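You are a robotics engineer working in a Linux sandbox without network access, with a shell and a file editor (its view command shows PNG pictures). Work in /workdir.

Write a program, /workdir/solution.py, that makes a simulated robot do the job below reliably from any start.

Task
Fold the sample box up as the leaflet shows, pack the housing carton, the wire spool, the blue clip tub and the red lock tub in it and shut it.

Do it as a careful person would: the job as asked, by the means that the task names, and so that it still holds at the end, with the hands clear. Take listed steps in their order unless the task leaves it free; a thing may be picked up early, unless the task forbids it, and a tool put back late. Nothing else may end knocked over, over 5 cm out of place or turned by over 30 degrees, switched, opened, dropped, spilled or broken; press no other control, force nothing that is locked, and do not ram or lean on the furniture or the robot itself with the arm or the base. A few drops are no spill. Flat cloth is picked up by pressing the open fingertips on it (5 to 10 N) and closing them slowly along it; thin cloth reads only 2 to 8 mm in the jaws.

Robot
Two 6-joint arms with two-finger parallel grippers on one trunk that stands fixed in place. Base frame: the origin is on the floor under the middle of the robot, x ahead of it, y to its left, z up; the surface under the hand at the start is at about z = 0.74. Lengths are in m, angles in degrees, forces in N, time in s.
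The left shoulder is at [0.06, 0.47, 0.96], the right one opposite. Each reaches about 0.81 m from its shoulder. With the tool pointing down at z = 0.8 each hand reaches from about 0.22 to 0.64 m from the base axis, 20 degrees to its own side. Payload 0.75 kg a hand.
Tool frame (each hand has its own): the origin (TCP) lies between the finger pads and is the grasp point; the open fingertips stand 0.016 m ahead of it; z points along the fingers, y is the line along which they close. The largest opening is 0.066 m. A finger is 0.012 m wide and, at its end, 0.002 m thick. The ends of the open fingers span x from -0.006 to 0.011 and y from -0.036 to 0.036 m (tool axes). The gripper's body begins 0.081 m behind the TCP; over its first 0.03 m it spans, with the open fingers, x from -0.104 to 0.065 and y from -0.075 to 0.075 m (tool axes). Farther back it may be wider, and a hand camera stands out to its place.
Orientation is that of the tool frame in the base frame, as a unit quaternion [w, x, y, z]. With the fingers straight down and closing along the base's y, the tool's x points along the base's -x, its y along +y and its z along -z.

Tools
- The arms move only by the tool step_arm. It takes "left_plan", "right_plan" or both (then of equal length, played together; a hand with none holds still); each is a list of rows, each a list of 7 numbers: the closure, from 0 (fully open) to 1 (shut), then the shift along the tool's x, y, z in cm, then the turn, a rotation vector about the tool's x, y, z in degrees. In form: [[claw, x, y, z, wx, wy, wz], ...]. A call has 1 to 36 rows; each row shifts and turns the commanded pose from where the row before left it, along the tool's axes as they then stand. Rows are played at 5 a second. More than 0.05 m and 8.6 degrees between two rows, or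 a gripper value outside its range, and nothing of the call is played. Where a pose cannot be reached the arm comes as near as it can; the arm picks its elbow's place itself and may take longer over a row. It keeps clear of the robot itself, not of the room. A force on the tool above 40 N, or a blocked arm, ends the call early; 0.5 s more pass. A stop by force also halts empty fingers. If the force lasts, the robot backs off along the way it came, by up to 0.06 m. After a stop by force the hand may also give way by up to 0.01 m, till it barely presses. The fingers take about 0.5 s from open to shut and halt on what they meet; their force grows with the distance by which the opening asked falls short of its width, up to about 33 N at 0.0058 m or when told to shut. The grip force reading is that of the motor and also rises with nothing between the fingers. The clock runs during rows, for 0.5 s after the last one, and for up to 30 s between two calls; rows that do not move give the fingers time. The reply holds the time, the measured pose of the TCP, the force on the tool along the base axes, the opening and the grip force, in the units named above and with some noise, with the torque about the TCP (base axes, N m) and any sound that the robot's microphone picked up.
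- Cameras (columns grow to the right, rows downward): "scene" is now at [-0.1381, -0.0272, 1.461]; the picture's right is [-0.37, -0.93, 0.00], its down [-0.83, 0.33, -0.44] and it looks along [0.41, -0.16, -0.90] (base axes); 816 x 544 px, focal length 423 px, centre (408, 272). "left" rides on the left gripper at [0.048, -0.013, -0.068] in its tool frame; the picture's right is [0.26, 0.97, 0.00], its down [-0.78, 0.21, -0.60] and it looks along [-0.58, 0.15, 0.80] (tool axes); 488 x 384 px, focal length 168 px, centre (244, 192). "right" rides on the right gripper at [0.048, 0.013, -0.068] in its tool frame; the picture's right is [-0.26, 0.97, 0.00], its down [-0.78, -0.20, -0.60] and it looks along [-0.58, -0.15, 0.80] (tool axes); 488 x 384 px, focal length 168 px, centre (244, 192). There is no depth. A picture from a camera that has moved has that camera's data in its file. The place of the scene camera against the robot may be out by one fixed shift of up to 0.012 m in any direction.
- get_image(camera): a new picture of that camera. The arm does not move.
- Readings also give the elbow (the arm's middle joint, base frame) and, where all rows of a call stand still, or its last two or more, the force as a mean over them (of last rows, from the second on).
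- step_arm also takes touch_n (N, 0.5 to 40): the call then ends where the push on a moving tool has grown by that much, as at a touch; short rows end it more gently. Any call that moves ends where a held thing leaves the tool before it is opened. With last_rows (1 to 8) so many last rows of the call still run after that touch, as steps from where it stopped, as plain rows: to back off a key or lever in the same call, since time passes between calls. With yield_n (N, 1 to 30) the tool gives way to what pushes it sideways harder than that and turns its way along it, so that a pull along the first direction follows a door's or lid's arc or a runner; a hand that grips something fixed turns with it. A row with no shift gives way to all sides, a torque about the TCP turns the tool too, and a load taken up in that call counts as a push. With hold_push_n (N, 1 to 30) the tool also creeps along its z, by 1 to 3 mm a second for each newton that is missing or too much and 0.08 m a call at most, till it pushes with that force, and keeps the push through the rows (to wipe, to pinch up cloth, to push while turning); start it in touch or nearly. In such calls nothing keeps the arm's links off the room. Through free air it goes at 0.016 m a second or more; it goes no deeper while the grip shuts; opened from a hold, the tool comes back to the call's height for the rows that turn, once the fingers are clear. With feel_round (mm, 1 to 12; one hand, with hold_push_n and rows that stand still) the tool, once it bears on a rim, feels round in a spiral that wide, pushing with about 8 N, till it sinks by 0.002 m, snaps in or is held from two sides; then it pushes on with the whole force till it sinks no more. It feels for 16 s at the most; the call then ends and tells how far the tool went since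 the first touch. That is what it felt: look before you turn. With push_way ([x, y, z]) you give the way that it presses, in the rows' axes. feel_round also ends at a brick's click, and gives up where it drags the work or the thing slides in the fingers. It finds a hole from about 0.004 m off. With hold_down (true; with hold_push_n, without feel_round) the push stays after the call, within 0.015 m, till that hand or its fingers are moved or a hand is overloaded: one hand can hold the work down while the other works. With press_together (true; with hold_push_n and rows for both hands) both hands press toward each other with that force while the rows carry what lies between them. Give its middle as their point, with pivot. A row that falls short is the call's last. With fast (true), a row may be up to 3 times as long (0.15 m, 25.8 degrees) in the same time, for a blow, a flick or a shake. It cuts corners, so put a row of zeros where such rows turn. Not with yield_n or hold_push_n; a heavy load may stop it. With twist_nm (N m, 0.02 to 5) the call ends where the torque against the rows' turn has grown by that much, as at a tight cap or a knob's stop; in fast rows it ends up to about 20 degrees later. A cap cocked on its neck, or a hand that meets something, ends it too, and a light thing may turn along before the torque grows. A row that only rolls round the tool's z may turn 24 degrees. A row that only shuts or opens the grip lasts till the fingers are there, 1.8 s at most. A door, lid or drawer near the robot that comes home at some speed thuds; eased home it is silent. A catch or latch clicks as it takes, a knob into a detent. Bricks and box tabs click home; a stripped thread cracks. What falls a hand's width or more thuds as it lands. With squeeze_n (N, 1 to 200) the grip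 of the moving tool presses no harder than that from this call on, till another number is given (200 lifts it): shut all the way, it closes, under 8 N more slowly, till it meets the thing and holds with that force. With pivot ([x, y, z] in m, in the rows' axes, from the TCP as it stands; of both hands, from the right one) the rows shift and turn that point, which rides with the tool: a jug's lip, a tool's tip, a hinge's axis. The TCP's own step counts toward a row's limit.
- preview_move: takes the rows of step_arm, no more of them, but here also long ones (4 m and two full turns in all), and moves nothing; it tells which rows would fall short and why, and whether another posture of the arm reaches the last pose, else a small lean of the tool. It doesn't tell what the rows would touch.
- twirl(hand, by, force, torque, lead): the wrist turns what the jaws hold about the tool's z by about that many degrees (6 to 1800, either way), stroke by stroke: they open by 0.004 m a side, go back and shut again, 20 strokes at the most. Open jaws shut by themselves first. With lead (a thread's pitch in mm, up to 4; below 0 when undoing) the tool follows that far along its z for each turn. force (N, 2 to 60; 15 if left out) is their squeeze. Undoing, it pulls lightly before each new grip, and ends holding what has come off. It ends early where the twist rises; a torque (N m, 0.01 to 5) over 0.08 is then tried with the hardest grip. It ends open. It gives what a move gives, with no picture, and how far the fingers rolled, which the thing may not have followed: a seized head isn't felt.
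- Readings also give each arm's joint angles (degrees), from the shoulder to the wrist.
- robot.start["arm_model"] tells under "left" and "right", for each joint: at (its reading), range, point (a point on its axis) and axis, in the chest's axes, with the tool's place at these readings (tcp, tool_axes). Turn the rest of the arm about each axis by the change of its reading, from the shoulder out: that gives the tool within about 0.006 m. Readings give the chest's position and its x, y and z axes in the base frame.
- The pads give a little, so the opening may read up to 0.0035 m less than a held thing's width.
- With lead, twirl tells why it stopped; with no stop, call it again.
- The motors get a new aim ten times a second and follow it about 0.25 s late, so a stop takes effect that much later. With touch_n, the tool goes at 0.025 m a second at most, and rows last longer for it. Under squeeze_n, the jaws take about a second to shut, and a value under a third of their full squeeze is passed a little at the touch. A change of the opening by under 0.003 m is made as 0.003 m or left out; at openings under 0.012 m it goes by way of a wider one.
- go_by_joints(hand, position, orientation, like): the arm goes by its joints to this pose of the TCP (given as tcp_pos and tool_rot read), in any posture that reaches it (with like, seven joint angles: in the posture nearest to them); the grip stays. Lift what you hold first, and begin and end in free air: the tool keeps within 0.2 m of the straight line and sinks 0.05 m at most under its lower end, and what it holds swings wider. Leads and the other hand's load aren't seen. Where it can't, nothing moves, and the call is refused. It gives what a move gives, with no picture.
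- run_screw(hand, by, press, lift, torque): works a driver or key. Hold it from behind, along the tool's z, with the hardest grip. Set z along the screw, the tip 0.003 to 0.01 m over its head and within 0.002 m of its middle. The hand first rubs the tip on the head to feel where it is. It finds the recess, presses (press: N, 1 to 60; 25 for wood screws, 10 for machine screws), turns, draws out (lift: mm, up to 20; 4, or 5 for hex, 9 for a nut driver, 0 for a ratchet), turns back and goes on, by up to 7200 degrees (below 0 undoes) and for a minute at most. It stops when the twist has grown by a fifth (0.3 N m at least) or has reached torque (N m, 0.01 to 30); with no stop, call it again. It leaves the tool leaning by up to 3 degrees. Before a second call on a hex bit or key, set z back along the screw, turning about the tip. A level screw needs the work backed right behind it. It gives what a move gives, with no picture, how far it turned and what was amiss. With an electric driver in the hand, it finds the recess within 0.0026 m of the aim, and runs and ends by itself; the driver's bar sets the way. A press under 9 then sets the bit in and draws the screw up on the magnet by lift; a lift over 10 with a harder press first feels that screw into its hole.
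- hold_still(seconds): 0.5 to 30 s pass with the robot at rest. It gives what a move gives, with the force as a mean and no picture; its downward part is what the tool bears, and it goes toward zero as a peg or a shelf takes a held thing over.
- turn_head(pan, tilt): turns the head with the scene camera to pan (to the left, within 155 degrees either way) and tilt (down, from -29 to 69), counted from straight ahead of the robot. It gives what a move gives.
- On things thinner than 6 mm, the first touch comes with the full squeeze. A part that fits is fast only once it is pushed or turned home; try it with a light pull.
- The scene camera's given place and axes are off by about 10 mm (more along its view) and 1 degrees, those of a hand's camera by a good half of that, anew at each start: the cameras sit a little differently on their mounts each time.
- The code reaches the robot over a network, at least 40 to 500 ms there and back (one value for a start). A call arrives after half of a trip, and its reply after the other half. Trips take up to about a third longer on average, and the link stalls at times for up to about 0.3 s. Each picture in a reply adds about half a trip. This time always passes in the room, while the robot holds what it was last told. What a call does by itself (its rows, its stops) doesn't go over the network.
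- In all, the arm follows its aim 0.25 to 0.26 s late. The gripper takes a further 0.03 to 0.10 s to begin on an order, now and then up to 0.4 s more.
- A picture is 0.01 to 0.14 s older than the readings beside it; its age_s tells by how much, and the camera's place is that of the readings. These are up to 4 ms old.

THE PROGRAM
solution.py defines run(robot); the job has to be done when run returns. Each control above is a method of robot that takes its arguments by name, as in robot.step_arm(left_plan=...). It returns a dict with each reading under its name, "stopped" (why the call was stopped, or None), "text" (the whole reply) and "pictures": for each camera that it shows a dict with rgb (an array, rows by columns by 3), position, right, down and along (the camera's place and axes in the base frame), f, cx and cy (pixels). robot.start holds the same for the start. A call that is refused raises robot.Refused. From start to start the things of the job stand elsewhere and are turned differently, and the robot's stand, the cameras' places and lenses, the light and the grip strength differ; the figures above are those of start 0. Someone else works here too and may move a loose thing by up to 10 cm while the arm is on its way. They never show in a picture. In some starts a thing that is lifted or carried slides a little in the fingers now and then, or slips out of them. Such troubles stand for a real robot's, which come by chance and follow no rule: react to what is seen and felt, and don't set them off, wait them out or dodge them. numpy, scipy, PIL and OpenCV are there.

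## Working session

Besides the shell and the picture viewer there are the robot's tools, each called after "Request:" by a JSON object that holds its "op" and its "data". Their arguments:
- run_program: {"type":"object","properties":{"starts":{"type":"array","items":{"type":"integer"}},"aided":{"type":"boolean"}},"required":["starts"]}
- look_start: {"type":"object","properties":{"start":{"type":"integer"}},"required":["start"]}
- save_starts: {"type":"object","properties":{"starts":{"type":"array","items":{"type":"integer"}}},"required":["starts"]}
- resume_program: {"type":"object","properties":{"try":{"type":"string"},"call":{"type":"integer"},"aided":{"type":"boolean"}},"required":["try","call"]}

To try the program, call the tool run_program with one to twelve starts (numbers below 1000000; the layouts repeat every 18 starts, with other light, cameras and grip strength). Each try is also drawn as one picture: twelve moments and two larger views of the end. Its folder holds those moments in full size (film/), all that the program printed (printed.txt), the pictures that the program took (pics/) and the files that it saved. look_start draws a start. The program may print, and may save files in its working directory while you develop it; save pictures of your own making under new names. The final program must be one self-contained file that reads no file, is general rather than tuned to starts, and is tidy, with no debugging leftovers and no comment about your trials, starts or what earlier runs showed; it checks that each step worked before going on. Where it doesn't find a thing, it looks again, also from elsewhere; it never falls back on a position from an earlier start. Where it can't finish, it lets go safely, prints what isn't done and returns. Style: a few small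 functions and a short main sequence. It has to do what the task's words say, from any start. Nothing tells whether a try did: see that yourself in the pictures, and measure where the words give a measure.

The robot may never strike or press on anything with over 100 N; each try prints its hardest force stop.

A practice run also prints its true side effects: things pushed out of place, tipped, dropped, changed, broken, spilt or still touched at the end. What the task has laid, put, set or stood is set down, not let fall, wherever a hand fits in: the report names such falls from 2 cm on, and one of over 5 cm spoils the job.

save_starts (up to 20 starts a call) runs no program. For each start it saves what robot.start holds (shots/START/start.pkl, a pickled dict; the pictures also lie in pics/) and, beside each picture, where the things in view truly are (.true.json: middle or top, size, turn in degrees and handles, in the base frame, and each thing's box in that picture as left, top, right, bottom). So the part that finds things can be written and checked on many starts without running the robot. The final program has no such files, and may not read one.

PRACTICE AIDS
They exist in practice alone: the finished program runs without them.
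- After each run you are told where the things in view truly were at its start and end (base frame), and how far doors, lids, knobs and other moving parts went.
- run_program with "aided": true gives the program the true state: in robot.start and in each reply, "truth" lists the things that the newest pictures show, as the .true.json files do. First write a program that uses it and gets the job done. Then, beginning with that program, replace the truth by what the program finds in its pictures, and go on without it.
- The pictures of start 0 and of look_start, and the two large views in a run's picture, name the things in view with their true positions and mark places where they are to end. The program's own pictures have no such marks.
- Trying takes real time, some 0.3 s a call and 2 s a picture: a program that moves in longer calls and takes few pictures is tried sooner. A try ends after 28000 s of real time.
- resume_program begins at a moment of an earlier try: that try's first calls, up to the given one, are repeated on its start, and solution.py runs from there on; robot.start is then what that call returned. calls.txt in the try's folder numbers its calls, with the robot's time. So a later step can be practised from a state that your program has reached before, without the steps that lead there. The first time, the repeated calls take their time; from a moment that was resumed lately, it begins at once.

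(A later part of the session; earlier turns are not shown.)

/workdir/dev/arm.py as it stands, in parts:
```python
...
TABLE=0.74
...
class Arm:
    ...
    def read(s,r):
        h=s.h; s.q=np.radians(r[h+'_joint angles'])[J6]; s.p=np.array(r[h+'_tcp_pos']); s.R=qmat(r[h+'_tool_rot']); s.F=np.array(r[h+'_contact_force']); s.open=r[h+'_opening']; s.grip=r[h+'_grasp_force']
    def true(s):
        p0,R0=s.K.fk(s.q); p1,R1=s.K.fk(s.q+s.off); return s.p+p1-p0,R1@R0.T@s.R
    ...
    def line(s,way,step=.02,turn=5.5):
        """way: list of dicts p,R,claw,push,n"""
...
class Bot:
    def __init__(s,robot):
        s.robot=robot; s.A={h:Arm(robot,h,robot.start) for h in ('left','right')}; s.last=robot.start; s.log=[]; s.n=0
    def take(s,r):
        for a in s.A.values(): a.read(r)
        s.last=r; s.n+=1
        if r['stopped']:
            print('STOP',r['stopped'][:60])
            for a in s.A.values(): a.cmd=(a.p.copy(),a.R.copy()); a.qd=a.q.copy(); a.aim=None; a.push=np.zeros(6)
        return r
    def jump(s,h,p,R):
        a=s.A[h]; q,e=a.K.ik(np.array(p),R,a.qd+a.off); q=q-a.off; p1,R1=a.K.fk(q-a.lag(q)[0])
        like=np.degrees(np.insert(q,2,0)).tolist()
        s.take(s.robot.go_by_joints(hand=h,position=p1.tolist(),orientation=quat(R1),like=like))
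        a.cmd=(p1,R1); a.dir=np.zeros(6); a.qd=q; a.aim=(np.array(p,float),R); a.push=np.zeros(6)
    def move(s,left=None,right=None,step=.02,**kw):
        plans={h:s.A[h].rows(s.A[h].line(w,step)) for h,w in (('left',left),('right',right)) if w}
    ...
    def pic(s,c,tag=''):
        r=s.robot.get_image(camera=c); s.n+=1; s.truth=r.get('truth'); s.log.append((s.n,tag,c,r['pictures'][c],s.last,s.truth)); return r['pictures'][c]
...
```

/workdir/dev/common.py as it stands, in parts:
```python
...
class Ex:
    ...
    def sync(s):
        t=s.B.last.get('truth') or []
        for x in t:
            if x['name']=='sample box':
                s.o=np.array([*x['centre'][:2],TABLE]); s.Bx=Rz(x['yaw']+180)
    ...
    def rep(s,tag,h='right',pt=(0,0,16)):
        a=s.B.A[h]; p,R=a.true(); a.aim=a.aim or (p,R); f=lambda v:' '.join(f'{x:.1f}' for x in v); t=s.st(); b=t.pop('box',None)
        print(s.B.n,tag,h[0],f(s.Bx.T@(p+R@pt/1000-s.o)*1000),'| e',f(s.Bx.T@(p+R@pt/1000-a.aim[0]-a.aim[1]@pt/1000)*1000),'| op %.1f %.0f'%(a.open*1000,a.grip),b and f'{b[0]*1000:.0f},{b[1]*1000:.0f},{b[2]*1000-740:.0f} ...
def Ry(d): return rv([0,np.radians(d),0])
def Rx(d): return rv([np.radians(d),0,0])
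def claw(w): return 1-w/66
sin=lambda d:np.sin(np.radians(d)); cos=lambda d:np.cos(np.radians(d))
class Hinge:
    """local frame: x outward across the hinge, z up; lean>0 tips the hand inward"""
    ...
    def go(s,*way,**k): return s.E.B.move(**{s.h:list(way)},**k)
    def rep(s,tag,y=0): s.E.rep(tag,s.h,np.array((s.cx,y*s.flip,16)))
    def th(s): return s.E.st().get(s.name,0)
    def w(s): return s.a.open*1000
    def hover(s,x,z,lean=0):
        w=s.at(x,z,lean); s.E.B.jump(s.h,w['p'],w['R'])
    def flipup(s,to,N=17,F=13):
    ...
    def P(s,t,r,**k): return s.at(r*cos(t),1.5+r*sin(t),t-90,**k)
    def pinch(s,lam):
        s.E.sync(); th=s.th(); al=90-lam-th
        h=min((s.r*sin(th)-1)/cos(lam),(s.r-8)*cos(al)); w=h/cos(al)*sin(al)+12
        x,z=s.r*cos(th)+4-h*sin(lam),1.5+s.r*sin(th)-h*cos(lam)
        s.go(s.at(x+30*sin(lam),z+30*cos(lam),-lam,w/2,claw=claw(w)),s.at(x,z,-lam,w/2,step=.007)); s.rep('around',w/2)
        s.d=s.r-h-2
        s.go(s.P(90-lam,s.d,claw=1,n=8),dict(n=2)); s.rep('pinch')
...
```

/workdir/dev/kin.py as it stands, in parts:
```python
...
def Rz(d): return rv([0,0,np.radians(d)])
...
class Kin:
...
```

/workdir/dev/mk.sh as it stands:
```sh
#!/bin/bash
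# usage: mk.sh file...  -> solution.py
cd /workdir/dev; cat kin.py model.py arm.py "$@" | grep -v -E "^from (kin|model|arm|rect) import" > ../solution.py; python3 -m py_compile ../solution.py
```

Request:
{"op": "run_program", "data": {"starts": [17], "aided": true}}

```text
start 17: the program ran to its end; ended at 133 s after 41 calls; force stops 1, the hardest at 40 N; side effects: none; picture: runs/017_start17/film.png
truly, at the start (base frame, m): sample box middle [0.405, -0.088, 0.741], turned -167.0 degrees; housing carton middle [0.526, 0.156, 0.751], turned 96.0 degrees; sample box inside top [0.406, -0.09, 0.743], turned -167.0 degrees; wire spool middle [0.642, 0.203, 0.751], turned 96.0 degrees; blue clip tub middle [0.338, 0.178, 0.751], turned 103.0 degrees; red lock tub middle [0.302, 0.339, 0.751], turned -3.0 degrees; sample box right side middle [0.298, -0.113, 0.741], turned to 0.0 degrees (shut 90.0, open 0.0); sample box front wall middle [0.381, 0.014, 0.741], turned to -0.0 degrees (shut 90.0, open 0.0); sample box right front ear middle [0.274, -0.009, 0.741], turned to -0.0 degrees (shut 90.0, open 0.0); sample box wall top middle [0.375, 0.041, 0.741], turned to -0.0 degrees (shut 90.0, open 0.0); sample box inner wall middle [0.369, 0.066, 0.741], turned to 0.0 degrees (shut 90.0, open 0.0); sample box back wall middle [0.43, -0.19, 0.741], turned to -0.0 degrees (shut 90.0, open 0.0); sample box right back ear middle [0.323, -0.215, 0.741], turned to 0.0 degrees (shut 90.0, open 0.0); sample box left side middle [0.513, -0.063, 0.741], turned to 0.0 degrees (shut 90.0, open 0.0); sample box left front ear middle [0.488, 0.042, 0.741], turned to -0.0 degrees (shut 90.0, open 0.0); black lead plug middle [0.467, 0.406, 0.746],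 turned -90.0 degrees
truly, at the end (base frame, m): sample box middle [0.426, -0.091, 0.741], turned -170.0 degrees; housing carton middle [0.526, 0.156, 0.751], turned 96.0 degrees; sample box inside top [0.426, -0.093, 0.743], turned -170.0 degrees; wire spool middle [0.642, 0.203, 0.751], turned 96.0 degrees; blue clip tub middle [0.338, 0.178, 0.751], turned 103.0 degrees; red lock tub middle [0.302, 0.339, 0.751], turned -3.0 degrees; sample box right side middle [0.32, -0.11, 0.752], turned to 27.3 degrees (shut 90.0, open 0.0); sample box right back ear middle [0.338, -0.213, 0.752], turned to 0.5 degrees (shut 90.0, open 0.0); sample box back wall middle [0.444, -0.195, 0.742], turned to 0.0 degrees (shut 90.0, open 0.0); sample box right front ear middle [0.301, -0.004, 0.752], turned to 0.1 degrees (shut 90.0, open 0.0); sample box front wall middle [0.407, 0.012, 0.742], turned to 0.1 degrees (shut 90.0, open 0.0); sample box right lid wing middle [0.363, -0.314, 0.742], turned to 1.4 degrees (shut 90.0, open 0.0); sample box lid middle [0.461, -0.294, 0.742], turned to -0.0 degrees (shut 90.0, open 0.0); sample box wall top middle [0.403, 0.039, 0.742], turned to -0.1 degrees (shut 90.0, open 0.0); sample box left side middle [0.534, -0.072, 0.742], turned to 0.4 degrees (shut 90.0, open 0.0); sample box left back ear middle [0.552, -0.175, 0.742], turned to 0.0 degrees (shut 90.0, open 0.0)
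truly, parts that move: sample box right side turns from 90 (shut) to 0 (open) degrees: 0 at the start, 0 to 81.4 on the way, 27.3 at the end; sample box front wall turns from 90 (shut) to 0 (open) degrees: -0 at the start, -0 to 0.6 on the way, 0.1 at the end; sample box right front ear turns from 90 (shut) to 0 (open) degrees: -0 at the start, -0 to 0.1 on the way, 0.1 at the end; sample box wall top turns from 90 (shut) to 0 (open) degrees: -0 at the start, -0.1 to -0 on the way, -0.1 at the end; sample box inner wall turns from 90 (shut) to 0 (open) degrees: 0 at the start, 0 to 0 on the way, -0 at the end; sample box back wall turns from 90 (shut) to 0 (open) degrees: -0 at the start, -0 to 0.2 on the way, 0 at the end; sample box right back ear turns from 90 (shut) to 0 (open) degrees: 0 at the start, 0 to 0.5 on the way, 0.5 at the end; sample box left side turns from 90 (shut) to 0 (open) degrees: 0 at the start, 0 to 0.6 on the way, 0.4 at the end
STOP stopped in row 2 (right hand): the force on the tool passed
```

```bash
cd /workdir; cat $(ls -d runs/* | tail -1)/out.txt
```

```text
3 squeeze r -75.3 -45.7 2.1 | e -1.7 -0.7 -0.8 | op 60.2 12 403,-89,1,13,0 {} F [ 5  2 19]  
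4 ('roll', 10) r -76.4 -46.1 2.1 | e -1.9 -1.1 -1.0 | op 58.1 11 403,-89,1,13,0 {sideR:16.1} F [-12  -4  18]  
5 ('roll', 20) r -82.0 -46.1 2.4 | e -0.4 -1.1 -1.8 | op 51.4 10 403,-89,1,13,0 {sideR:25.7} F [-3  2 20]  
6 ('roll', 30) r -87.0 -46.6 2.6 | e -0.5 -1.6 -1.8 | op 45.8 10 404,-88,1,14,0 {sideR:32.7} F [-9  1 23]  
7 free r -119.0 -45.3 36.7 | e -1.6 -0.3 -1.1 | op 63.7 0 417,-85,2,13,0 {sideR:9.6,wingR:0.6,front:0.5} F [11  8 -6]  
9 squeeze r -82.0 -48.4 2.1 | e -0.7 -3.4 -0.7 | op 52.8 12 414,-86,1,13,0 {sideR:9.9,wingR:0.6,front:0.6} F [ 1  0 17]  
10 ('roll', 10) r -85.6 -48.2 2.2 | e -3.2 -3.2 -1.2 | op 48.3 10 415,-86,1,13,0 {sideR:24.1,wingR:0.6,front:0.6} F [-13  -6  18]  
11 ('roll', 20) r -89.1 -48.1 2.3 | e -1.7 -3.1 -1.4 | op 44.1 13 415,-86,1,13,0 {sideR:32.2,wingR:0.6,front:0.6} F [-14  -6  19]  
12 ('roll', 30) r -87.5 -48.1 2.4 | e -1.8 -3.1 -0.7 | op 43.7 12 416,-85,1,14,0 {sideR:41.9,wingR:0.6,front:0.6} F [-20  -9  23]  
13 free r -118.0 -45.7 36.1 | e -1.6 -0.7 -1.7 | op 61.2 0 419,-83,2,13,0 {sideR:17.5,wingR:0.6,front:0.5} F [10  7 -5]  
15 squeeze r -81.8 -45.9 2.1 | e -0.5 -0.9 -0.7 | op 51.4 11 416,-84,1,13,0 {sideR:17.4,wingR:0.6,front:0.5} F [ 4  1 16]  
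16 ('roll', 10) r -86.8 -46.2 2.5 | e -3.8 -1.2 -1.0 | op 45.5 10 416,-84,1,13,0 {sideR:32.7,wingR:0.6,front:0.5} F [-15  -7  19]  
17 ('roll', 20) r -90.3 -46.5 2.2 | e -3.0 -1.5 -1.4 | op 41.6 12 416,-84,1,13,0 {sideR:40.9,wingR:0.6,front:0.5} F [-16  -5  19]  
18 ('roll', 30) r -87.9 -46.6 2.4 | e -2.1 -1.6 -0.8 | op 40.9 11 418,-82,1,14,0 {sideR:50.7,wingR:0.6,front:0.5} F [-21  -7  22]  
19 free r -116.3 -45.0 36.0 | e -1.4 -0.0 -1.8 | op 58.8 0 420,-81,2,13,0 {sideR:27.7,wingR:0.6,sideL:0.6} F [11  8 -5]  
20 around r -125.0 -45.7 2.8 | e -0.3 -0.7 0.3 | op 32.5 0 420,-81,2,13,0 {sideR:27.7,wingR:0.6,sideL:0.6} F [-7 -6  6]  
21 pinch r -94.3 -44.3 23.2 | e 0.1 0.7 0.1 | op 8.0 6 436,-78,2,13,0 {sideR:44.7,wingR:0.6,sideL:0.6} F [-2 -1 -8]  
23 ('fold', 90) r -79.3 -45.9 32.2 | e 7.2 -0.9 7.8 | op 2.8 30 434,-81,1,12,0 {sideR:81.4,wingR:0.6,sideL:0.6} F [-7 -8 15]  
24 rest r -101.4 -44.7 20.4 | e -1.2 0.3 -0.7 | op 46.2 0 431,-81,1,12,0 {sideR:39.7,wingR:0.6,sideL:0.6} F [4 1 4]  
27 ('fold', 115) r -82.0 -47.6 11.3 | e -0.6 -2.6 -1.1 | op 41.6 0 437,-82,1,11,0 {sideR:28.4,wingR:1.1,sideL:0.6} F [-15  -9   9]  
28 rest r -87.7 -45.7 15.0 | e 1.1 -0.7 0.7 | op 45.8 0 432,-82,3,11,1 {sideR:17.9,wingR:1.1,sideL:0.6} F [11  6 -4]  
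30 ('fold', 115) r -82.4 -49.0 6.9 | e -1.0 -4.0 -5.5 | op 0.0 24 444,-83,1,11,0 {sideR:27.6,bearR:0.5,wingR:1.2,sideL:0.5} F [-15  -8   3]  
33 held r -81.4 -48.6 6.0 | e 0.0 -3.6 -6.4 | op 0.0 23 444,-83,1,11,0 {sideR:27.6,bearR:0.5,wingR:1.2,sideL:0.5} F [-4 -2  1]  
34 rest r -87.9 -45.0 15.4 | e 0.9 -0.0 1.1 | op 45.8 0 425,-89,1,9,0 {sideR:25.5,bearR:0.5,wingR:1.2,sideL:0.5} F [10  7 -5]  
36 ('fold', 133) r -78.1 -49.8 3.9 | e 0.2 -4.8 -6.4 | op 0.0 26 427,-91,1,10,0 {sideR:27.2,bearR:0.5,wingR:1.4} F [-18 -10   5]  
37 rest r -86.2 -46.2 12.2 | e -1.5 -1.2 -2.2 | op 45.8 0 426,-91,1,10,0 {sideR:27.3,bearR:0.5,wingR:1.4} F [12  9 -5]  
39 wait r -86.6 -46.0 14.0 | e -1.9 -1.0 -0.4 | op 45.8 0 426,-91,1,10,0 {sideR:27.3,bearR:0.5,wingR:1.4} F [ 6  4 -4]  
```

```bash
cd /workdir/dev; python3 - <<'E'
s=open('arm.py').read()
s=s.replace("""        s.last=r; s.n+=1
        if r""","""        s.last=r; s.n+=1
        if r""")
s=s.replace("""        a.cmd=(p1,R1); a.dir=np.zeros(6); a.qd=q; a.aim=(np.array(p,float),R); a.push=np.zeros(6)
""","""        a.cmd=(p1,R1); a.dir=np.zeros(6); a.qd=q; a.aim=(np.array(p,float),R); a.push=np.zeros(6); s.save()
    def save(s):
        s.states[s.n]={h:{k:v for k,v in vars(a).items() if k not in ('robot','K')} for h,a in s.A.items()}; s.states[s.n]['t']=s.last['time']
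        pickle.dump(s.states,open('state.pkl','wb'))
    def load(s,run,start):
        S=pickle.load(open(f'/workdir/runs/{run}/state.pkl','rb')); n=min(S,key=lambda n:abs(S[n]['t']-s.last['time'])); s.n=n
        m=pickle.load(open(f'/workdir/shots/{start}/start.pkl','rb'))['arm_model']
        for h,a in s.A.items(): vars(a).update(S[n][h]); a.K=Kin(m[h]); a.read(s.last)
""")
s=s.replace("s.log=[]; s.n=0","s.log=[]; s.n=0; s.states={}")
s=s.replace("""                break
        return r
""","""                break
        s.save()
        return r
""")
open('arm.py','w').write(s)
E
cat > e9.py <<'E'
def run(robot):
    E=Ex(robot); B=E.B
    H=Hinge(E,'right','sideR',(-86.5,-45),180,47.2,flip=1)
    H.hover(10,100)
    H.flipup(30,N=16)
    if H.th()<5: return
    H.flipup(30,N=13); H.flipup(30,N=12)
    if H.th()<22: return
    H.pinch(20); H.go(dict(n=5)); H.rep('pinch')
    for t in (90,105,120,120,135):
        E.sync(); p,R=H.a.true(); q=H.H.T@(E.Bx.T@(p+R@[0,0,.016]-E.o)*1000-H.o); H.d=np.hypot(q[0],q[2]-1.5)
        H.go(*[H.P(a,H.d,N=4) for a in np.arange(max(H.th(),60)+5,t,5).tolist()+[t]]); H.rep(('fold',t))
        H.go(H.P(t-15,H.d,N=0),H.P(t-25,H.d,N=0,claw=claw(16),n=4),H.P(t-30,H.d,claw=claw(45),n=4),dict(n=3)); H.rep('rest')
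        H.go(dict(n=15)); H.rep('rest')
        E.sync(); th=max(H.th(),55); H.go(H.P(th,16,claw=claw(30))); H.go(dict(claw=1),dict(n=5)); H.rep('grip')
        if H.w()<1.5: break
    B.pic('right')
E
./mk.sh common.py e9.py; python3 fake.py 2>&1 | tail -2; cat ../runs/017*/calls.txt | sed -n 19,26p | cut -c1-200
```

```text
ok 14 s
right [ 42.  19.  81.   1.  37. -67.] [ 51.  47. 111.  19.  79. -50.]
19 52.4 s step_arm
20 55.0 s step_arm
21 57.7 s step_arm
22 57.9 s get_image
23 60.8 s step_arm
24 63.9 s step_arm
25 65.2 s step_arm
26 66.9 s step_arm
```

Request:
{"op": "run_program", "data": {"starts": [17], "aided": true}}

```text
start 17: the program crashed; ended at 115 s after 44 calls; force stops 1, the hardest at 40 N; side effects: sample box right side is still touched; picture: runs/018_start17/film.png
truly, at the start (base frame, m): sample box middle [0.405, -0.088, 0.741], turned -167.0 degrees; housing carton middle [0.526, 0.156, 0.751], turned 96.0 degrees; sample box inside top [0.406, -0.09, 0.743], turned -167.0 degrees; wire spool middle [0.642, 0.203, 0.751], turned 96.0 degrees; blue clip tub middle [0.338, 0.178, 0.751], turned 103.0 degrees; red lock tub middle [0.302, 0.339, 0.751], turned -3.0 degrees; sample box right side middle [0.298, -0.113, 0.741], turned to 0.0 degrees (shut 90.0, open 0.0); sample box front wall middle [0.381, 0.014, 0.741], turned to -0.0 degrees (shut 90.0, open 0.0); sample box right front ear middle [0.274, -0.009, 0.741], turned to -0.0 degrees (shut 90.0, open 0.0); sample box wall top middle [0.375, 0.041, 0.741], turned to -0.0 degrees (shut 90.0, open 0.0); sample box inner wall middle [0.369, 0.066, 0.741], turned to 0.0 degrees (shut 90.0, open 0.0); sample box back wall middle [0.43, -0.19, 0.741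], turned to -0.0 degrees (shut 90.0, open 0.0); sample box right back ear middle [0.323, -0.215, 0.741], turned to 0.0 degrees (shut 90.0, open 0.0); sample box left side middle [0.513, -0.063, 0.741], turned to 0.0 degrees (shut 90.0, open 0.0); sample box left front ear middle [0.488, 0.042, 0.741], turned to -0.0 degrees (shut 90.0, open 0.0); black lead plug middle [0.467, 0.406, 0.746], turned -90.0 degrees
truly, at the end (base frame, m): sample box middle [0.473, -0.076, 0.742], turned -173.0 degrees; housing carton middle [0.526, 0.156, 0.751], turned 96.0 degrees; sample box inside top [0.474, -0.077, 0.743], turned -173.0 degrees; wire spool middle [0.642, 0.203, 0.751], turned 96.0 degrees; blue clip tub middle [0.338, 0.178, 0.751], turned 103.0 degrees; red lock tub middle [0.302, 0.339, 0.751], turned -3.0 degrees; sample box right side middle [0.377, -0.088, 0.763], turned to 62.4 degrees (shut 90.0, open 0.0); sample box right back ear middle [0.39, -0.192, 0.763], turned to 0.1 degrees (shut 90.0, open 0.0); sample box back wall middle [0.487, -0.18, 0.742], turned to 0.2 degrees (shut 90.0, open 0.0); sample box right front ear middle [0.363, 0.019, 0.763], turned to -0.0 degrees (shut 90.0, open 0.0); sample box right lid wing middle [0.401, -0.295, 0.742], turned to 0.1 degrees (shut 90.0, open 0.0); sample box front wall middle [0.46, 0.029, 0.742], turned to 0.1 degrees (shut 90.0, open 0.0); sample box lid middle [0.499, -0.279, 0.742], turned to -0.2 degrees (shut 90.0, open 0.0); sample box wall top middle [0.457, 0.055, 0.742], turned to -0.0 degrees (shut 90.0, open 0.0); sample box left side middle [0.583, -0.062, 0.742], turned to 0.7 degrees (shut 90.0, open 0.0); sample box left back ear middle [0.596, -0.165, 0.742], turned to 0.0 degrees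 (shut 90.0, open 0.0)
truly, parts that move: sample box right side turns from 90 (shut) to 0 (open) degrees: 0 at the start, 0 to 119.1 on the way, 62.4 at the end; sample box front wall turns from 90 (shut) to 0 (open) degrees: -0 at the start, -0 to 0.6 on the way, 0.1 at the end; sample box right front ear turns from 90 (shut) to 0 (open) degrees: -0 at the start, -0 to -0 on the way, -0 at the end; sample box wall top turns from 90 (shut) to 0 (open) degrees: -0 at the start, -0 to -0 on the way, -0 at the end; sample box inner wall turns from 90 (shut) to 0 (open) degrees: 0 at the start, 0 to 0 on the way, -0 at the end; sample box back wall turns from 90 (shut) to 0 (open) degrees: -0 at the start, -0.1 to 0.3 on the way, 0.2 at the end; sample box right back ear turns from 90 (shut) to 0 (open) degrees: 0 at the start, 0 to 0.1 on the way, 0.1 at the end; sample box left side turns from 90 (shut) to 0 (open) degrees: 0 at the start, 0 to 0.8 on the way, 0.7 at the end
STOP stopped in row 1 (right hand): the force on the tool passed 
Traceback (most recent call last):
  File "solution.py", line 323, in run
    H.go(*[H.P(a,H.d,N=4) for a in np.arange(max(H.th(),60)+5,t,5).tolist()+[t]]); H.rep(('fold',t))
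    ~~~~^^^^^^^^^^^^^^^^^^^^^^^^^^^^^^^^^^^^^^^^^^^^^^^^^^^^^^^^^^^^^^^^^^^^^^^^^
  File "solution.py", line 282, in go
    def go(s,*way,**k): return s.E.B.move(**{s.h:list(way)},**k)
                               ~~~~~~~~~~^^^^^^^^^^^^^^^^^^^^^^^
  File "solution.py", line 225, in move
    plans={h:s.A[h].rows(s.A[h].line(w,step)) for h,w in (('left',left),('right',right)) if w}
             ~~~~~~~~~~~^^^^^^^^^^^^^^^^^^^^^
  File "solution.py", line 183, in rows
    if e>1e-3 or (q<s.K.rng[:,0]).any() or (q>s.K.rng[:,1]).any(): raise RuntimeError(f'{s.h} unreachable {p} {np.degrees(q).round()}')
                                                                   ^^^^^^^^^^^^^^^^^^^^^^^^^^^^^^^^^^^^^^^^^^^^^^^^^^^^^^^^^^^^^^^^^^^^
RuntimeError: right unreachable [ 0.4 -0.1  0.8] [ 36.  70.  34.  22. 107. -61.]
```

```bash
cd /workdir; tail -n +15 $(ls -d runs/* | tail -1)/out.txt
```

```text
20 free r -116.6 -45.8 36.7 | e -1.9 -0.8 -1.1 | op 58.1 0 411,-84,2,14,0 {sideR:28.7} F [11  6 -6]  
21 around r -124.2 -45.2 3.1 | e -0.2 -0.2 0.6 | op 31.8 0 411,-84,2,14,0 {sideR:28.7} F [-8 -6  6]  
22 pinch r -93.1 -45.3 22.2 | e 1.0 -0.3 -0.1 | op 8.0 4 425,-82,2,14,1 {sideR:48.2} F [-3 -2 -7]  
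23 pinch r -92.5 -44.9 22.9 | e 1.6 0.1 0.6 | op 8.0 4 425,-82,3,14,1 {sideR:48.2} F [-2 -1 -7]  
24 ('fold', 90) r -87.3 -46.8 28.6 | e -0.8 -1.8 -2.2 | op 2.1 23 426,-84,1,14,0 {sideR:88.1,sideL:0.8} F [-11  -8   6]  
25 rest r -102.0 -48.0 25.2 | e -0.8 -3.0 -1.7 | op 44.8 0 441,-81,2,13,0 {sideR:43.0,sideL:0.8} F [2 0 2]  
26 rest r -102.6 -48.6 24.5 | e -1.5 -3.6 -2.4 | op 44.8 0 441,-81,2,13,0 {sideR:43.0,sideL:0.8} F [2 0 1]  
28 grip r -94.6 -46.3 15.8 | e 1.1 -1.3 1.2 | op 1.8 33 443,-81,2,13,0 {sideR:54.1,sideL:0.8} F [-4 -4  5]  
29 ('fold', 105) r -82.0 -46.8 17.9 | e -0.1 -1.8 -0.5 | op 1.8 33 444,-81,1,13,0 {sideR:103.8,sideL:0.8} F [-15  -8   9]  
30 rest r -91.8 -44.9 17.4 | e -0.8 0.1 -1.0 | op 45.5 0 454,-77,2,12,0 {sideR:51.6,sideL:0.8} F [11  7 -6]  
31 rest r -92.3 -44.9 17.8 | e -1.2 0.1 -0.6 | op 45.5 0 454,-77,2,12,0 {sideR:51.6,sideL:0.8} F [ 8  7 -6]  
33 grip r -96.0 -45.6 14.5 | e -0.3 -0.6 -0.2 | op 1.8 34 454,-77,1,12,0 {sideR:54.3,sideL:0.8} F [2 1 4]  
34 ('fold', 120) r -78.3 -46.8 14.4 | e 0.1 -1.8 -1.0 | op 1.8 33 455,-76,1,12,0 {sideR:119.1,sideL:0.8} F [-20  -8   9]  
35 rest r -87.8 -44.8 15.2 | e -1.3 0.2 -2.4 | op 45.5 0 466,-75,1,9,0 {sideR:59.9,sideL:0.8} F [13  8 -6]  
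36 rest r -88.2 -44.8 15.6 | e -1.7 0.2 -1.9 | op 45.5 0 466,-75,1,9,0 {sideR:59.9,sideL:0.8} F [10  6 -5]  
38 grip r -95.8 -44.2 13.7 | e -1.3 0.8 -1.6 | op 1.8 33 464,-75,1,9,0 {sideR:58.8,sideL:0.8} F [2 2 6]  
39 ('fold', 120) r -79.0 -45.9 12.9 | e 0.3 -0.9 -1.0 | op 1.8 33 465,-75,1,9,0 {sideR:118.7,sideL:0.8} F [-17  -9  10]  
40 rest r -88.2 -45.4 13.6 | e -1.7 -0.4 -2.2 | op 45.5 0 474,-76,2,7,0 {sideR:63.0,sideL:0.7} F [13  9 -4]  
41 rest r -88.4 -45.5 14.0 | e -1.9 -0.5 -1.7 | op 45.5 0 474,-76,2,7,0 {sideR:63.0,sideL:0.7} F [ 9  7 -4]  
43 grip r -94.3 -44.7 15.9 | e -0.6 0.3 0.2 | op 1.8 33 473,-76,2,7,0 {sideR:62.4,sideL:0.7} F [7 8 0]  
```

```bash
cd /workdir/dev; cat > e9.py <<'E'
def run(robot):
    E=Ex(robot); B=E.B; B.load('018_start17',17)
    H=Hinge(E,'right','sideR',(-86.5,-45),180,47.2,flip=1)
    E.o=np.array([.40,-.19,TABLE]); E.Bx=Rz(7)
    H.go(H.P(62,16,step=.012)); H.rep('drag')
    for t,wait in ((119,20),(119,0),(119,50),(138,0),(138,20)):
        E.sync(); p,R=H.a.true(); q=H.H.T@(E.Bx.T@(p+R@[0,0,.016]-E.o)*1000-H.o); H.d=np.hypot(q[0],q[2]-1.5)
        H.go(*[H.P(a,H.d,N=3) for a in np.arange(max(H.th(),60)+5,t,5).tolist()+[t]]); H.rep(('fold',t))
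        if wait: H.go(dict(n=5*wait)); H.rep('held')
        H.go(H.P(t-40,H.d,N=0),H.P(t-45,H.d,N=0,claw=claw(36),n=2),dict(n=3)); H.rep('rest')
        H.go(dict(n=35)); H.rep('rest')
        E.sync(); th=max(H.th(),55); H.go(H.P(th,20)); H.go(dict(claw=1),dict(n=2))
        if H.w()<1.2: break
E
./mk.sh common.py e9.py
```

```text
(no output)
```

Request:
{"op": "resume_program", "data": {"try": "018_start17", "call": 43, "aided": true}}

```text
start 17: the program ran to its end; ended at 303 s after 39 calls; force stops 1, the hardest at 40 N; side effects: sample box right side is still touched; picture: runs/019_start17/film.png
truly, at the start (base frame, m): sample box middle [0.405, -0.088, 0.741], turned -167.0 degrees; housing carton middle [0.526, 0.156, 0.751], turned 96.0 degrees; sample box inside top [0.406, -0.09, 0.743], turned -167.0 degrees; wire spool middle [0.642, 0.203, 0.751], turned 96.0 degrees; blue clip tub middle [0.338, 0.178, 0.751], turned 103.0 degrees; red lock tub middle [0.302, 0.339, 0.751], turned -3.0 degrees; sample box right side middle [0.298, -0.113, 0.741], turned to 0.0 degrees (shut 90.0, open 0.0); sample box front wall middle [0.381, 0.014, 0.741], turned to -0.0 degrees (shut 90.0, open 0.0); sample box right front ear middle [0.274, -0.009, 0.741], turned to -0.0 degrees (shut 90.0, open 0.0); sample box wall top middle [0.375, 0.041, 0.741], turned to -0.0 degrees (shut 90.0, open 0.0); sample box inner wall middle [0.369, 0.066, 0.741], turned to 0.0 degrees (shut 90.0, open 0.0); sample box back wall middle [0.43, -0.19, 0.741], turned to -0.0 degrees (shut 90.0, open 0.0); sample box right back ear middle [0.323, -0.215, 0.741], turned to 0.0 degrees (shut 90.0, open 0.0); sample box left side middle [0.513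, -0.063, 0.741], turned to 0.0 degrees (shut 90.0, open 0.0); sample box left front ear middle [0.488, 0.042, 0.741], turned to -0.0 degrees (shut 90.0, open 0.0); black lead plug middle [0.467, 0.406, 0.746], turned -90.0 degrees
truly, at the end (base frame, m): sample box middle [0.422, -0.133, 0.742], turned -160.0 degrees; housing carton middle [0.526, 0.156, 0.751], turned 96.0 degrees; sample box inside top [0.423, -0.135, 0.743], turned -160.0 degrees; wire spool middle [0.642, 0.203, 0.751], turned 96.0 degrees; blue clip tub middle [0.338, 0.178, 0.751], turned 103.0 degrees; red lock tub middle [0.302, 0.339, 0.751], turned -3.0 degrees; sample box right side middle [0.337, -0.163, 0.765], turned to 81.7 degrees (shut 90.0, open 0.0); sample box right back ear middle [0.372, -0.262, 0.765], turned to -1.0 degrees (shut 90.0, open 0.0); sample box back wall middle [0.457, -0.232, 0.742], turned to -0.1 degrees (shut 90.0, open 0.0); sample box right front ear middle [0.301, -0.062, 0.765], turned to -1.0 degrees (shut 90.0, open 0.0); sample box right lid wing middle [0.397, -0.363, 0.742], turned to 0.1 degrees (shut 90.0, open 0.0); sample box front wall middle [0.387, -0.034, 0.742], turned to 0.2 degrees (shut 90.0, open 0.0); sample box lid middle [0.491, -0.327, 0.742], turned to 0.0 degrees (shut 90.0, open 0.0); sample box wall top middle [0.378, -0.009, 0.742], turned to -0.0 degrees (shut 90.0, open 0.0); sample box left side middle [0.526, -0.096, 0.742], turned to 0.6 degrees (shut 90.0, open 0.0); sample box left back ear middle [0.561, -0.195, 0.742], turned to 0.4 degrees (shut 90.0, open 0.0)
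truly, parts that move: sample box right side turns from 90 (shut) to 0 (open) degrees: 0 at the start, 0 to 138 on the way, 81.7 at the end; sample box front wall turns from 90 (shut) to 0 (open) degrees: -0 at the start, -0 to 0.6 on the way, 0.2 at the end; sample box right front ear turns from 90 (shut) to 0 (open) degrees: -0 at the start, -4.9 to -0 on the way, -1 at the end; sample box wall top turns from 90 (shut) to 0 (open) degrees: -0 at the start, -0 to -0 on the way, -0 at the end; sample box inner wall turns from 90 (shut) to 0 (open) degrees: 0 at the start, 0 to 0 on the way, -0 at the end; sample box back wall turns from 90 (shut) to 0 (open) degrees: -0 at the start, -0.1 to 0.3 on the way, -0.1 at the end; sample box right back ear turns from 90 (shut) to 0 (open) degrees: 0 at the start, -5.1 to 0.1 on the way, -1 at the end; sample box left side turns from 90 (shut) to 0 (open) degrees: 0 at the start, 0 to 0.8 on the way, 0.6 at the end
```

```bash
cd /workdir; cat $(ls -d runs/* | tail -1)/out.txt
```

```text
43 drag r -94.0 -45.6 15.7 | e 0.1 -0.6 0.1 | op 30.4 0 393,-144,2,21,0 {sideR:53.2,sideL:0.7} F [ 9  7 -7]  
44 ('fold', 119) r -74.6 -47.0 23.1 | e -2.0 -2.0 -3.4 | op 30.4 0 421,-130,2,20,0 {sideR:55.6,sideL:0.7} F [-14  -3   4]  
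47 held r -73.0 -46.4 22.6 | e -0.4 -1.4 -3.9 | op 30.8 1 423,-129,1,20,0 {sideR:55.1,sideL:0.7} F [-4 -1  4]  
48 rest r -96.0 -44.6 27.5 | e -1.6 0.4 -1.4 | op 36.0 0 422,-130,2,20,0 {sideR:48.9,sideL:0.7} F [11  4 -6]  
49 rest r -96.7 -44.7 28.3 | e -2.3 0.3 -0.7 | op 36.0 0 422,-130,2,20,0 {sideR:48.9,sideL:0.7} F [ 8  2 -5]  
52 ('fold', 119) r -76.1 -46.6 19.8 | e 0.2 -1.6 -0.0 | op 1.8 34 424,-132,2,20,0 {sideR:117.7,sideL:0.7} F [-13  -2   7]  
53 rest r -93.3 -44.3 21.0 | e -1.0 0.7 -0.6 | op 36.0 0 424,-132,1,20,0 {sideR:64.9,sideL:0.7} F [10  4 -6]  
54 rest r -94.4 -44.2 21.7 | e -2.1 0.8 0.1 | op 36.0 0 424,-132,1,20,0 {sideR:64.9,sideL:0.7} F [ 7  2 -5]  
57 ('fold', 119) r -77.8 -46.6 18.0 | e -0.9 -1.6 -0.8 | op 1.8 33 423,-133,1,20,0 {sideR:118.1,front:0.5,sideL:0.7} F [-14  -5   7]  
64 held r -76.9 -46.2 17.9 | e -0.0 -1.2 -0.9 | op 1.8 33 424,-132,1,20,0 {sideR:118.9,sideL:0.7} F [-1 -1  8]  
65 rest r -93.3 -45.2 19.4 | e -1.3 -0.2 -1.2 | op 35.7 0 423,-133,2,20,0 {sideR:70.0,sideL:0.7} F [10  4 -5]  
66 rest r -94.3 -45.0 19.9 | e -2.3 -0.0 -0.7 | op 35.7 0 423,-133,2,20,0 {sideR:70.0,sideL:0.7} F [ 7  3 -5]  
69 ('fold', 138) r -72.2 -46.9 13.8 | e -0.6 -1.9 -1.1 | op 1.8 33 424,-133,1,20,0 {sideR:137.1,bearR:-2.0,fearR:-2.1,sideL:0.7} F [-19  -4   9]  
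70 rest r -87.6 -45.3 19.1 | e -2.2 -0.3 -2.4 | op 35.7 0 424,-133,1,20,0 {sideR:75.2,bearR:-1.2,fearR:-1.2,sideL:0.7} F [12  3 -6]  
71 rest r -88.1 -45.0 19.7 | e -2.6 0.0 -1.8 | op 35.7 0 424,-133,1,20,0 {sideR:75.2,bearR:-1.2,fearR:-1.2,sideL:0.7} F [ 8  1 -4]  
74 ('fold', 138) r -73.5 -46.4 13.0 | e -1.2 -1.4 -1.3 | op 1.8 33 423,-133,1,20,0 {sideR:137.4,bearR:-2.2,fearR:-2.2,sideL:0.7} F [-22  -5  11]  
77 held r -72.3 -46.4 12.9 | e -0.0 -1.4 -1.4 | op 1.8 33 424,-132,1,20,0 {sideR:138.0,bearR:-5.1,fearR:-4.9,sideL:0.6} F [-5 -1 10]  
78 rest r -87.3 -45.2 18.3 | e -1.8 -0.2 -2.3 | op 36.4 0 423,-133,1,20,0 {sideR:82.2,bearR:-1.0,fearR:-1.0,sideL:0.6} F [12  4 -7]  
79 rest r -87.6 -45.0 19.1 | e -2.1 -0.0 -1.5 | op 36.4 0 423,-133,1,20,0 {sideR:82.2,bearR:-1.0,fearR:-1.0,sideL:0.6} F [10  3 -5]  
```

```bash
cd /workdir/dev; cat rect.py | head -20; python3 - <<'E'
import json,glob,numpy as np,cv2,pickle
ims=[]
for n in range(18):
    T={}
    for f in glob.glob(f'/workdir/shots/{n}/pics/*.true.json'):
        d=json.load(open(f)); d=d if isinstance(d,list) else d['things']
        for x in d: T[x['name']]=x
    c=lambda k:tuple(int(v*1000) for v in T[k]['centre'][:2]) if k in T else None
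    print(n,c('sample box'),round((T['sample box']['yaw']+360)%360-180),[c(k) for k in ('housing carton','wire spool','blue clip tub','red lock tub')],[ (k[:9],c(k)) for k in T if 'shirt' in k or 'black lead' in k or 'leaflet' in k])
    p=pickle.load(open(f'/workdir/shots/{n}/start.pkl','rb'))['pictures']['scene']
    xs,ys=np.meshgrid(np.arange(800,150,-2.5)/1000,np.arange(450,-700,-2.5)/1000,indexing='ij')
    Q=(np.dstack([xs,ys,xs*0+.74])-p['position'])@np.c_[p['right'],p['down'],p['along']]
    im=cv2.remap(p['rgb'],(p['f']*Q[...,0]/Q[...,2]+p['cx']).astype('f4'),(p['f']*Q[...,1]/Q[...,2]+p['cy']).astype('f4'),cv2.INTER_LINEAR)
    im=(255*(im/255.)**.8).astype('u1')
    for x in range(200,800,100): cv2.line(im,(0,int((800-x)/2.5)),(460,int((800-x)/2.5)),(0,255,255) if x==500 else (255,255,0),1) if x in(300,500) else None
    for y in (0,-400): cv2.line(im,(int((450-y)/2.5),0),(int((450-y)/2.5),260),(255,255,0),1)
    cv2.putText(im,str(n),(4,20),0,.7,(255,0,0),2); ims.append(im[...,::-1])
cv2.imwrite('/workdir/v/a.png',np.vstack([np.hstack(ims[i:i+3]) for i in range(0,18,3)]))
E
```

```text
import numpy as np, cv2, json
from kin import *
def load(path):
    d=json.load(open(path.replace('.png','.json'))); d['rgb']=cv2.imread(path)[:,:,::-1].copy(); return d
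def cam(d): return np.array(d['position'],float),Ro.from_matrix(np.c_[d['right'],d['down'],d['along']]).as_matrix()
def rectify(d,C,Rc,box,xr,yr,s,z=0.743):
    Y,X=np.meshgrid(np.arange(yr[1],yr[0],-1/s),np.arange(xr[1],xr[0],-1/s))
    P=np.stack([X,Y,0*X],-1)/1000@Rz(box[2]).T+[box[0],box[1],z]
    Q=(P-C)@Rc; u=d['f']*Q[...,0]/Q[...,2]+d['cx']-.5; v=d['f']*Q[...,1]/Q[...,2]+d['cy']-.5
    u[Q[...,2]<0]=-9
    return cv2.remap(d['rgb'],u.astype('f4'),v.astype('f4'),cv2.INTER_CUBIC)
if __name__=='__main__':
    d=load('../runs/002_start12/pics/003_scene.png'); C,R=cam(d)
    im=rectify(d,C,R,(0.366,-0.006,1),(-160,160),(-350,210),3)
    for y in range(-350,211,50): cv2.line(im,(int((210-y)*3),0),(int((210-y)*3),15),(255,0,0)); cv2.putText(im,str(y),(int((210-y)*3),28),0,.5,(255,0,0))
    for x in range(-150,151,50): cv2.line(im,(0,int((160-x)*3)),(15,int((160-x)*3)),(255,0,0)); cv2.putText(im,str(x),(15,int((160-x)*3)),0,.5,(255,0,0))
    cv2.imwrite('../v/a.png',im[:,:,::-1])
0 (339, -216) 13 [(286, 46), (492, 62), (525, -127), (368, 114)] [('black lea', (467, 206))]
1 (337, -103) 8 [(460, 242), (278, 184), (364, 157), (591, 126)] []
2 (500, -327) -41 [(476, 84), (470, -47), (369, 44), (601, -91)] [('black lea', (567, 206))]
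3 (350, -116) 22 [(304, 216), (548, 74), (396, 130), (436, 231)] [('black lea', (467, 306))]
4 (421, -126) -21 [(322, 191), (370, 294), (543, 116), (508, 218)] []
5 (419, -222) -15 [(499, 229), (310, 235), (288, 85), (376, 114)] [('black lea', (467, 306))]
6 (395, -155) 27 [(492, 177), (499, 44), (578, 235), (326, 135)] []
7 (517, -185) 0 [(325, -167), (434, 85), (531, 151), (447, 165)] [('black lea', (467, 306))]
8 (437, -83) -24 [(415, 233), (502, 177), (628, 251), (579, 124)] []
9 (444, -294) -35 [(302, 57), (538, -26), (299, 180), (502, 110)] [('black lea', (417, 302))]
10 (303, -68) 21 [(568, 179), (273, 174), (471, 86), (412, 159)] [('leaflet', (605, -282))]
11 (380, -273) -31 [(543, 160), (308, 141), (362, 2), (276, -46)] [('black lea', (417, 256))]
12 (366, -6) 1 [(530, 300), (487, 207), (384, 230), (291, 220)] [('black lea', (417, 452))]
13 (341, -224) -18 [(438, 169), (418, 62), (501, 67), (292, 160)] [('black lea', (467, 302))]
14 (377, -211) -35 [(513, 103), (378, 39), (432, 174), (276, 58)] [('black lea', (467, 302))]
15 (397, -85) -26 [(427, 200), (561, 115), (521, 298), (502, 197)] [('black lea', (517, 406))]
16 (439, -238) 1 [(324, 112), (447, 15), (585, -27), (618, 85)] []
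17 (405, -88) 13 [(526, 156), (642, 203), (338, 178), (302, 339)] [('black lea', (467, 406))]
```

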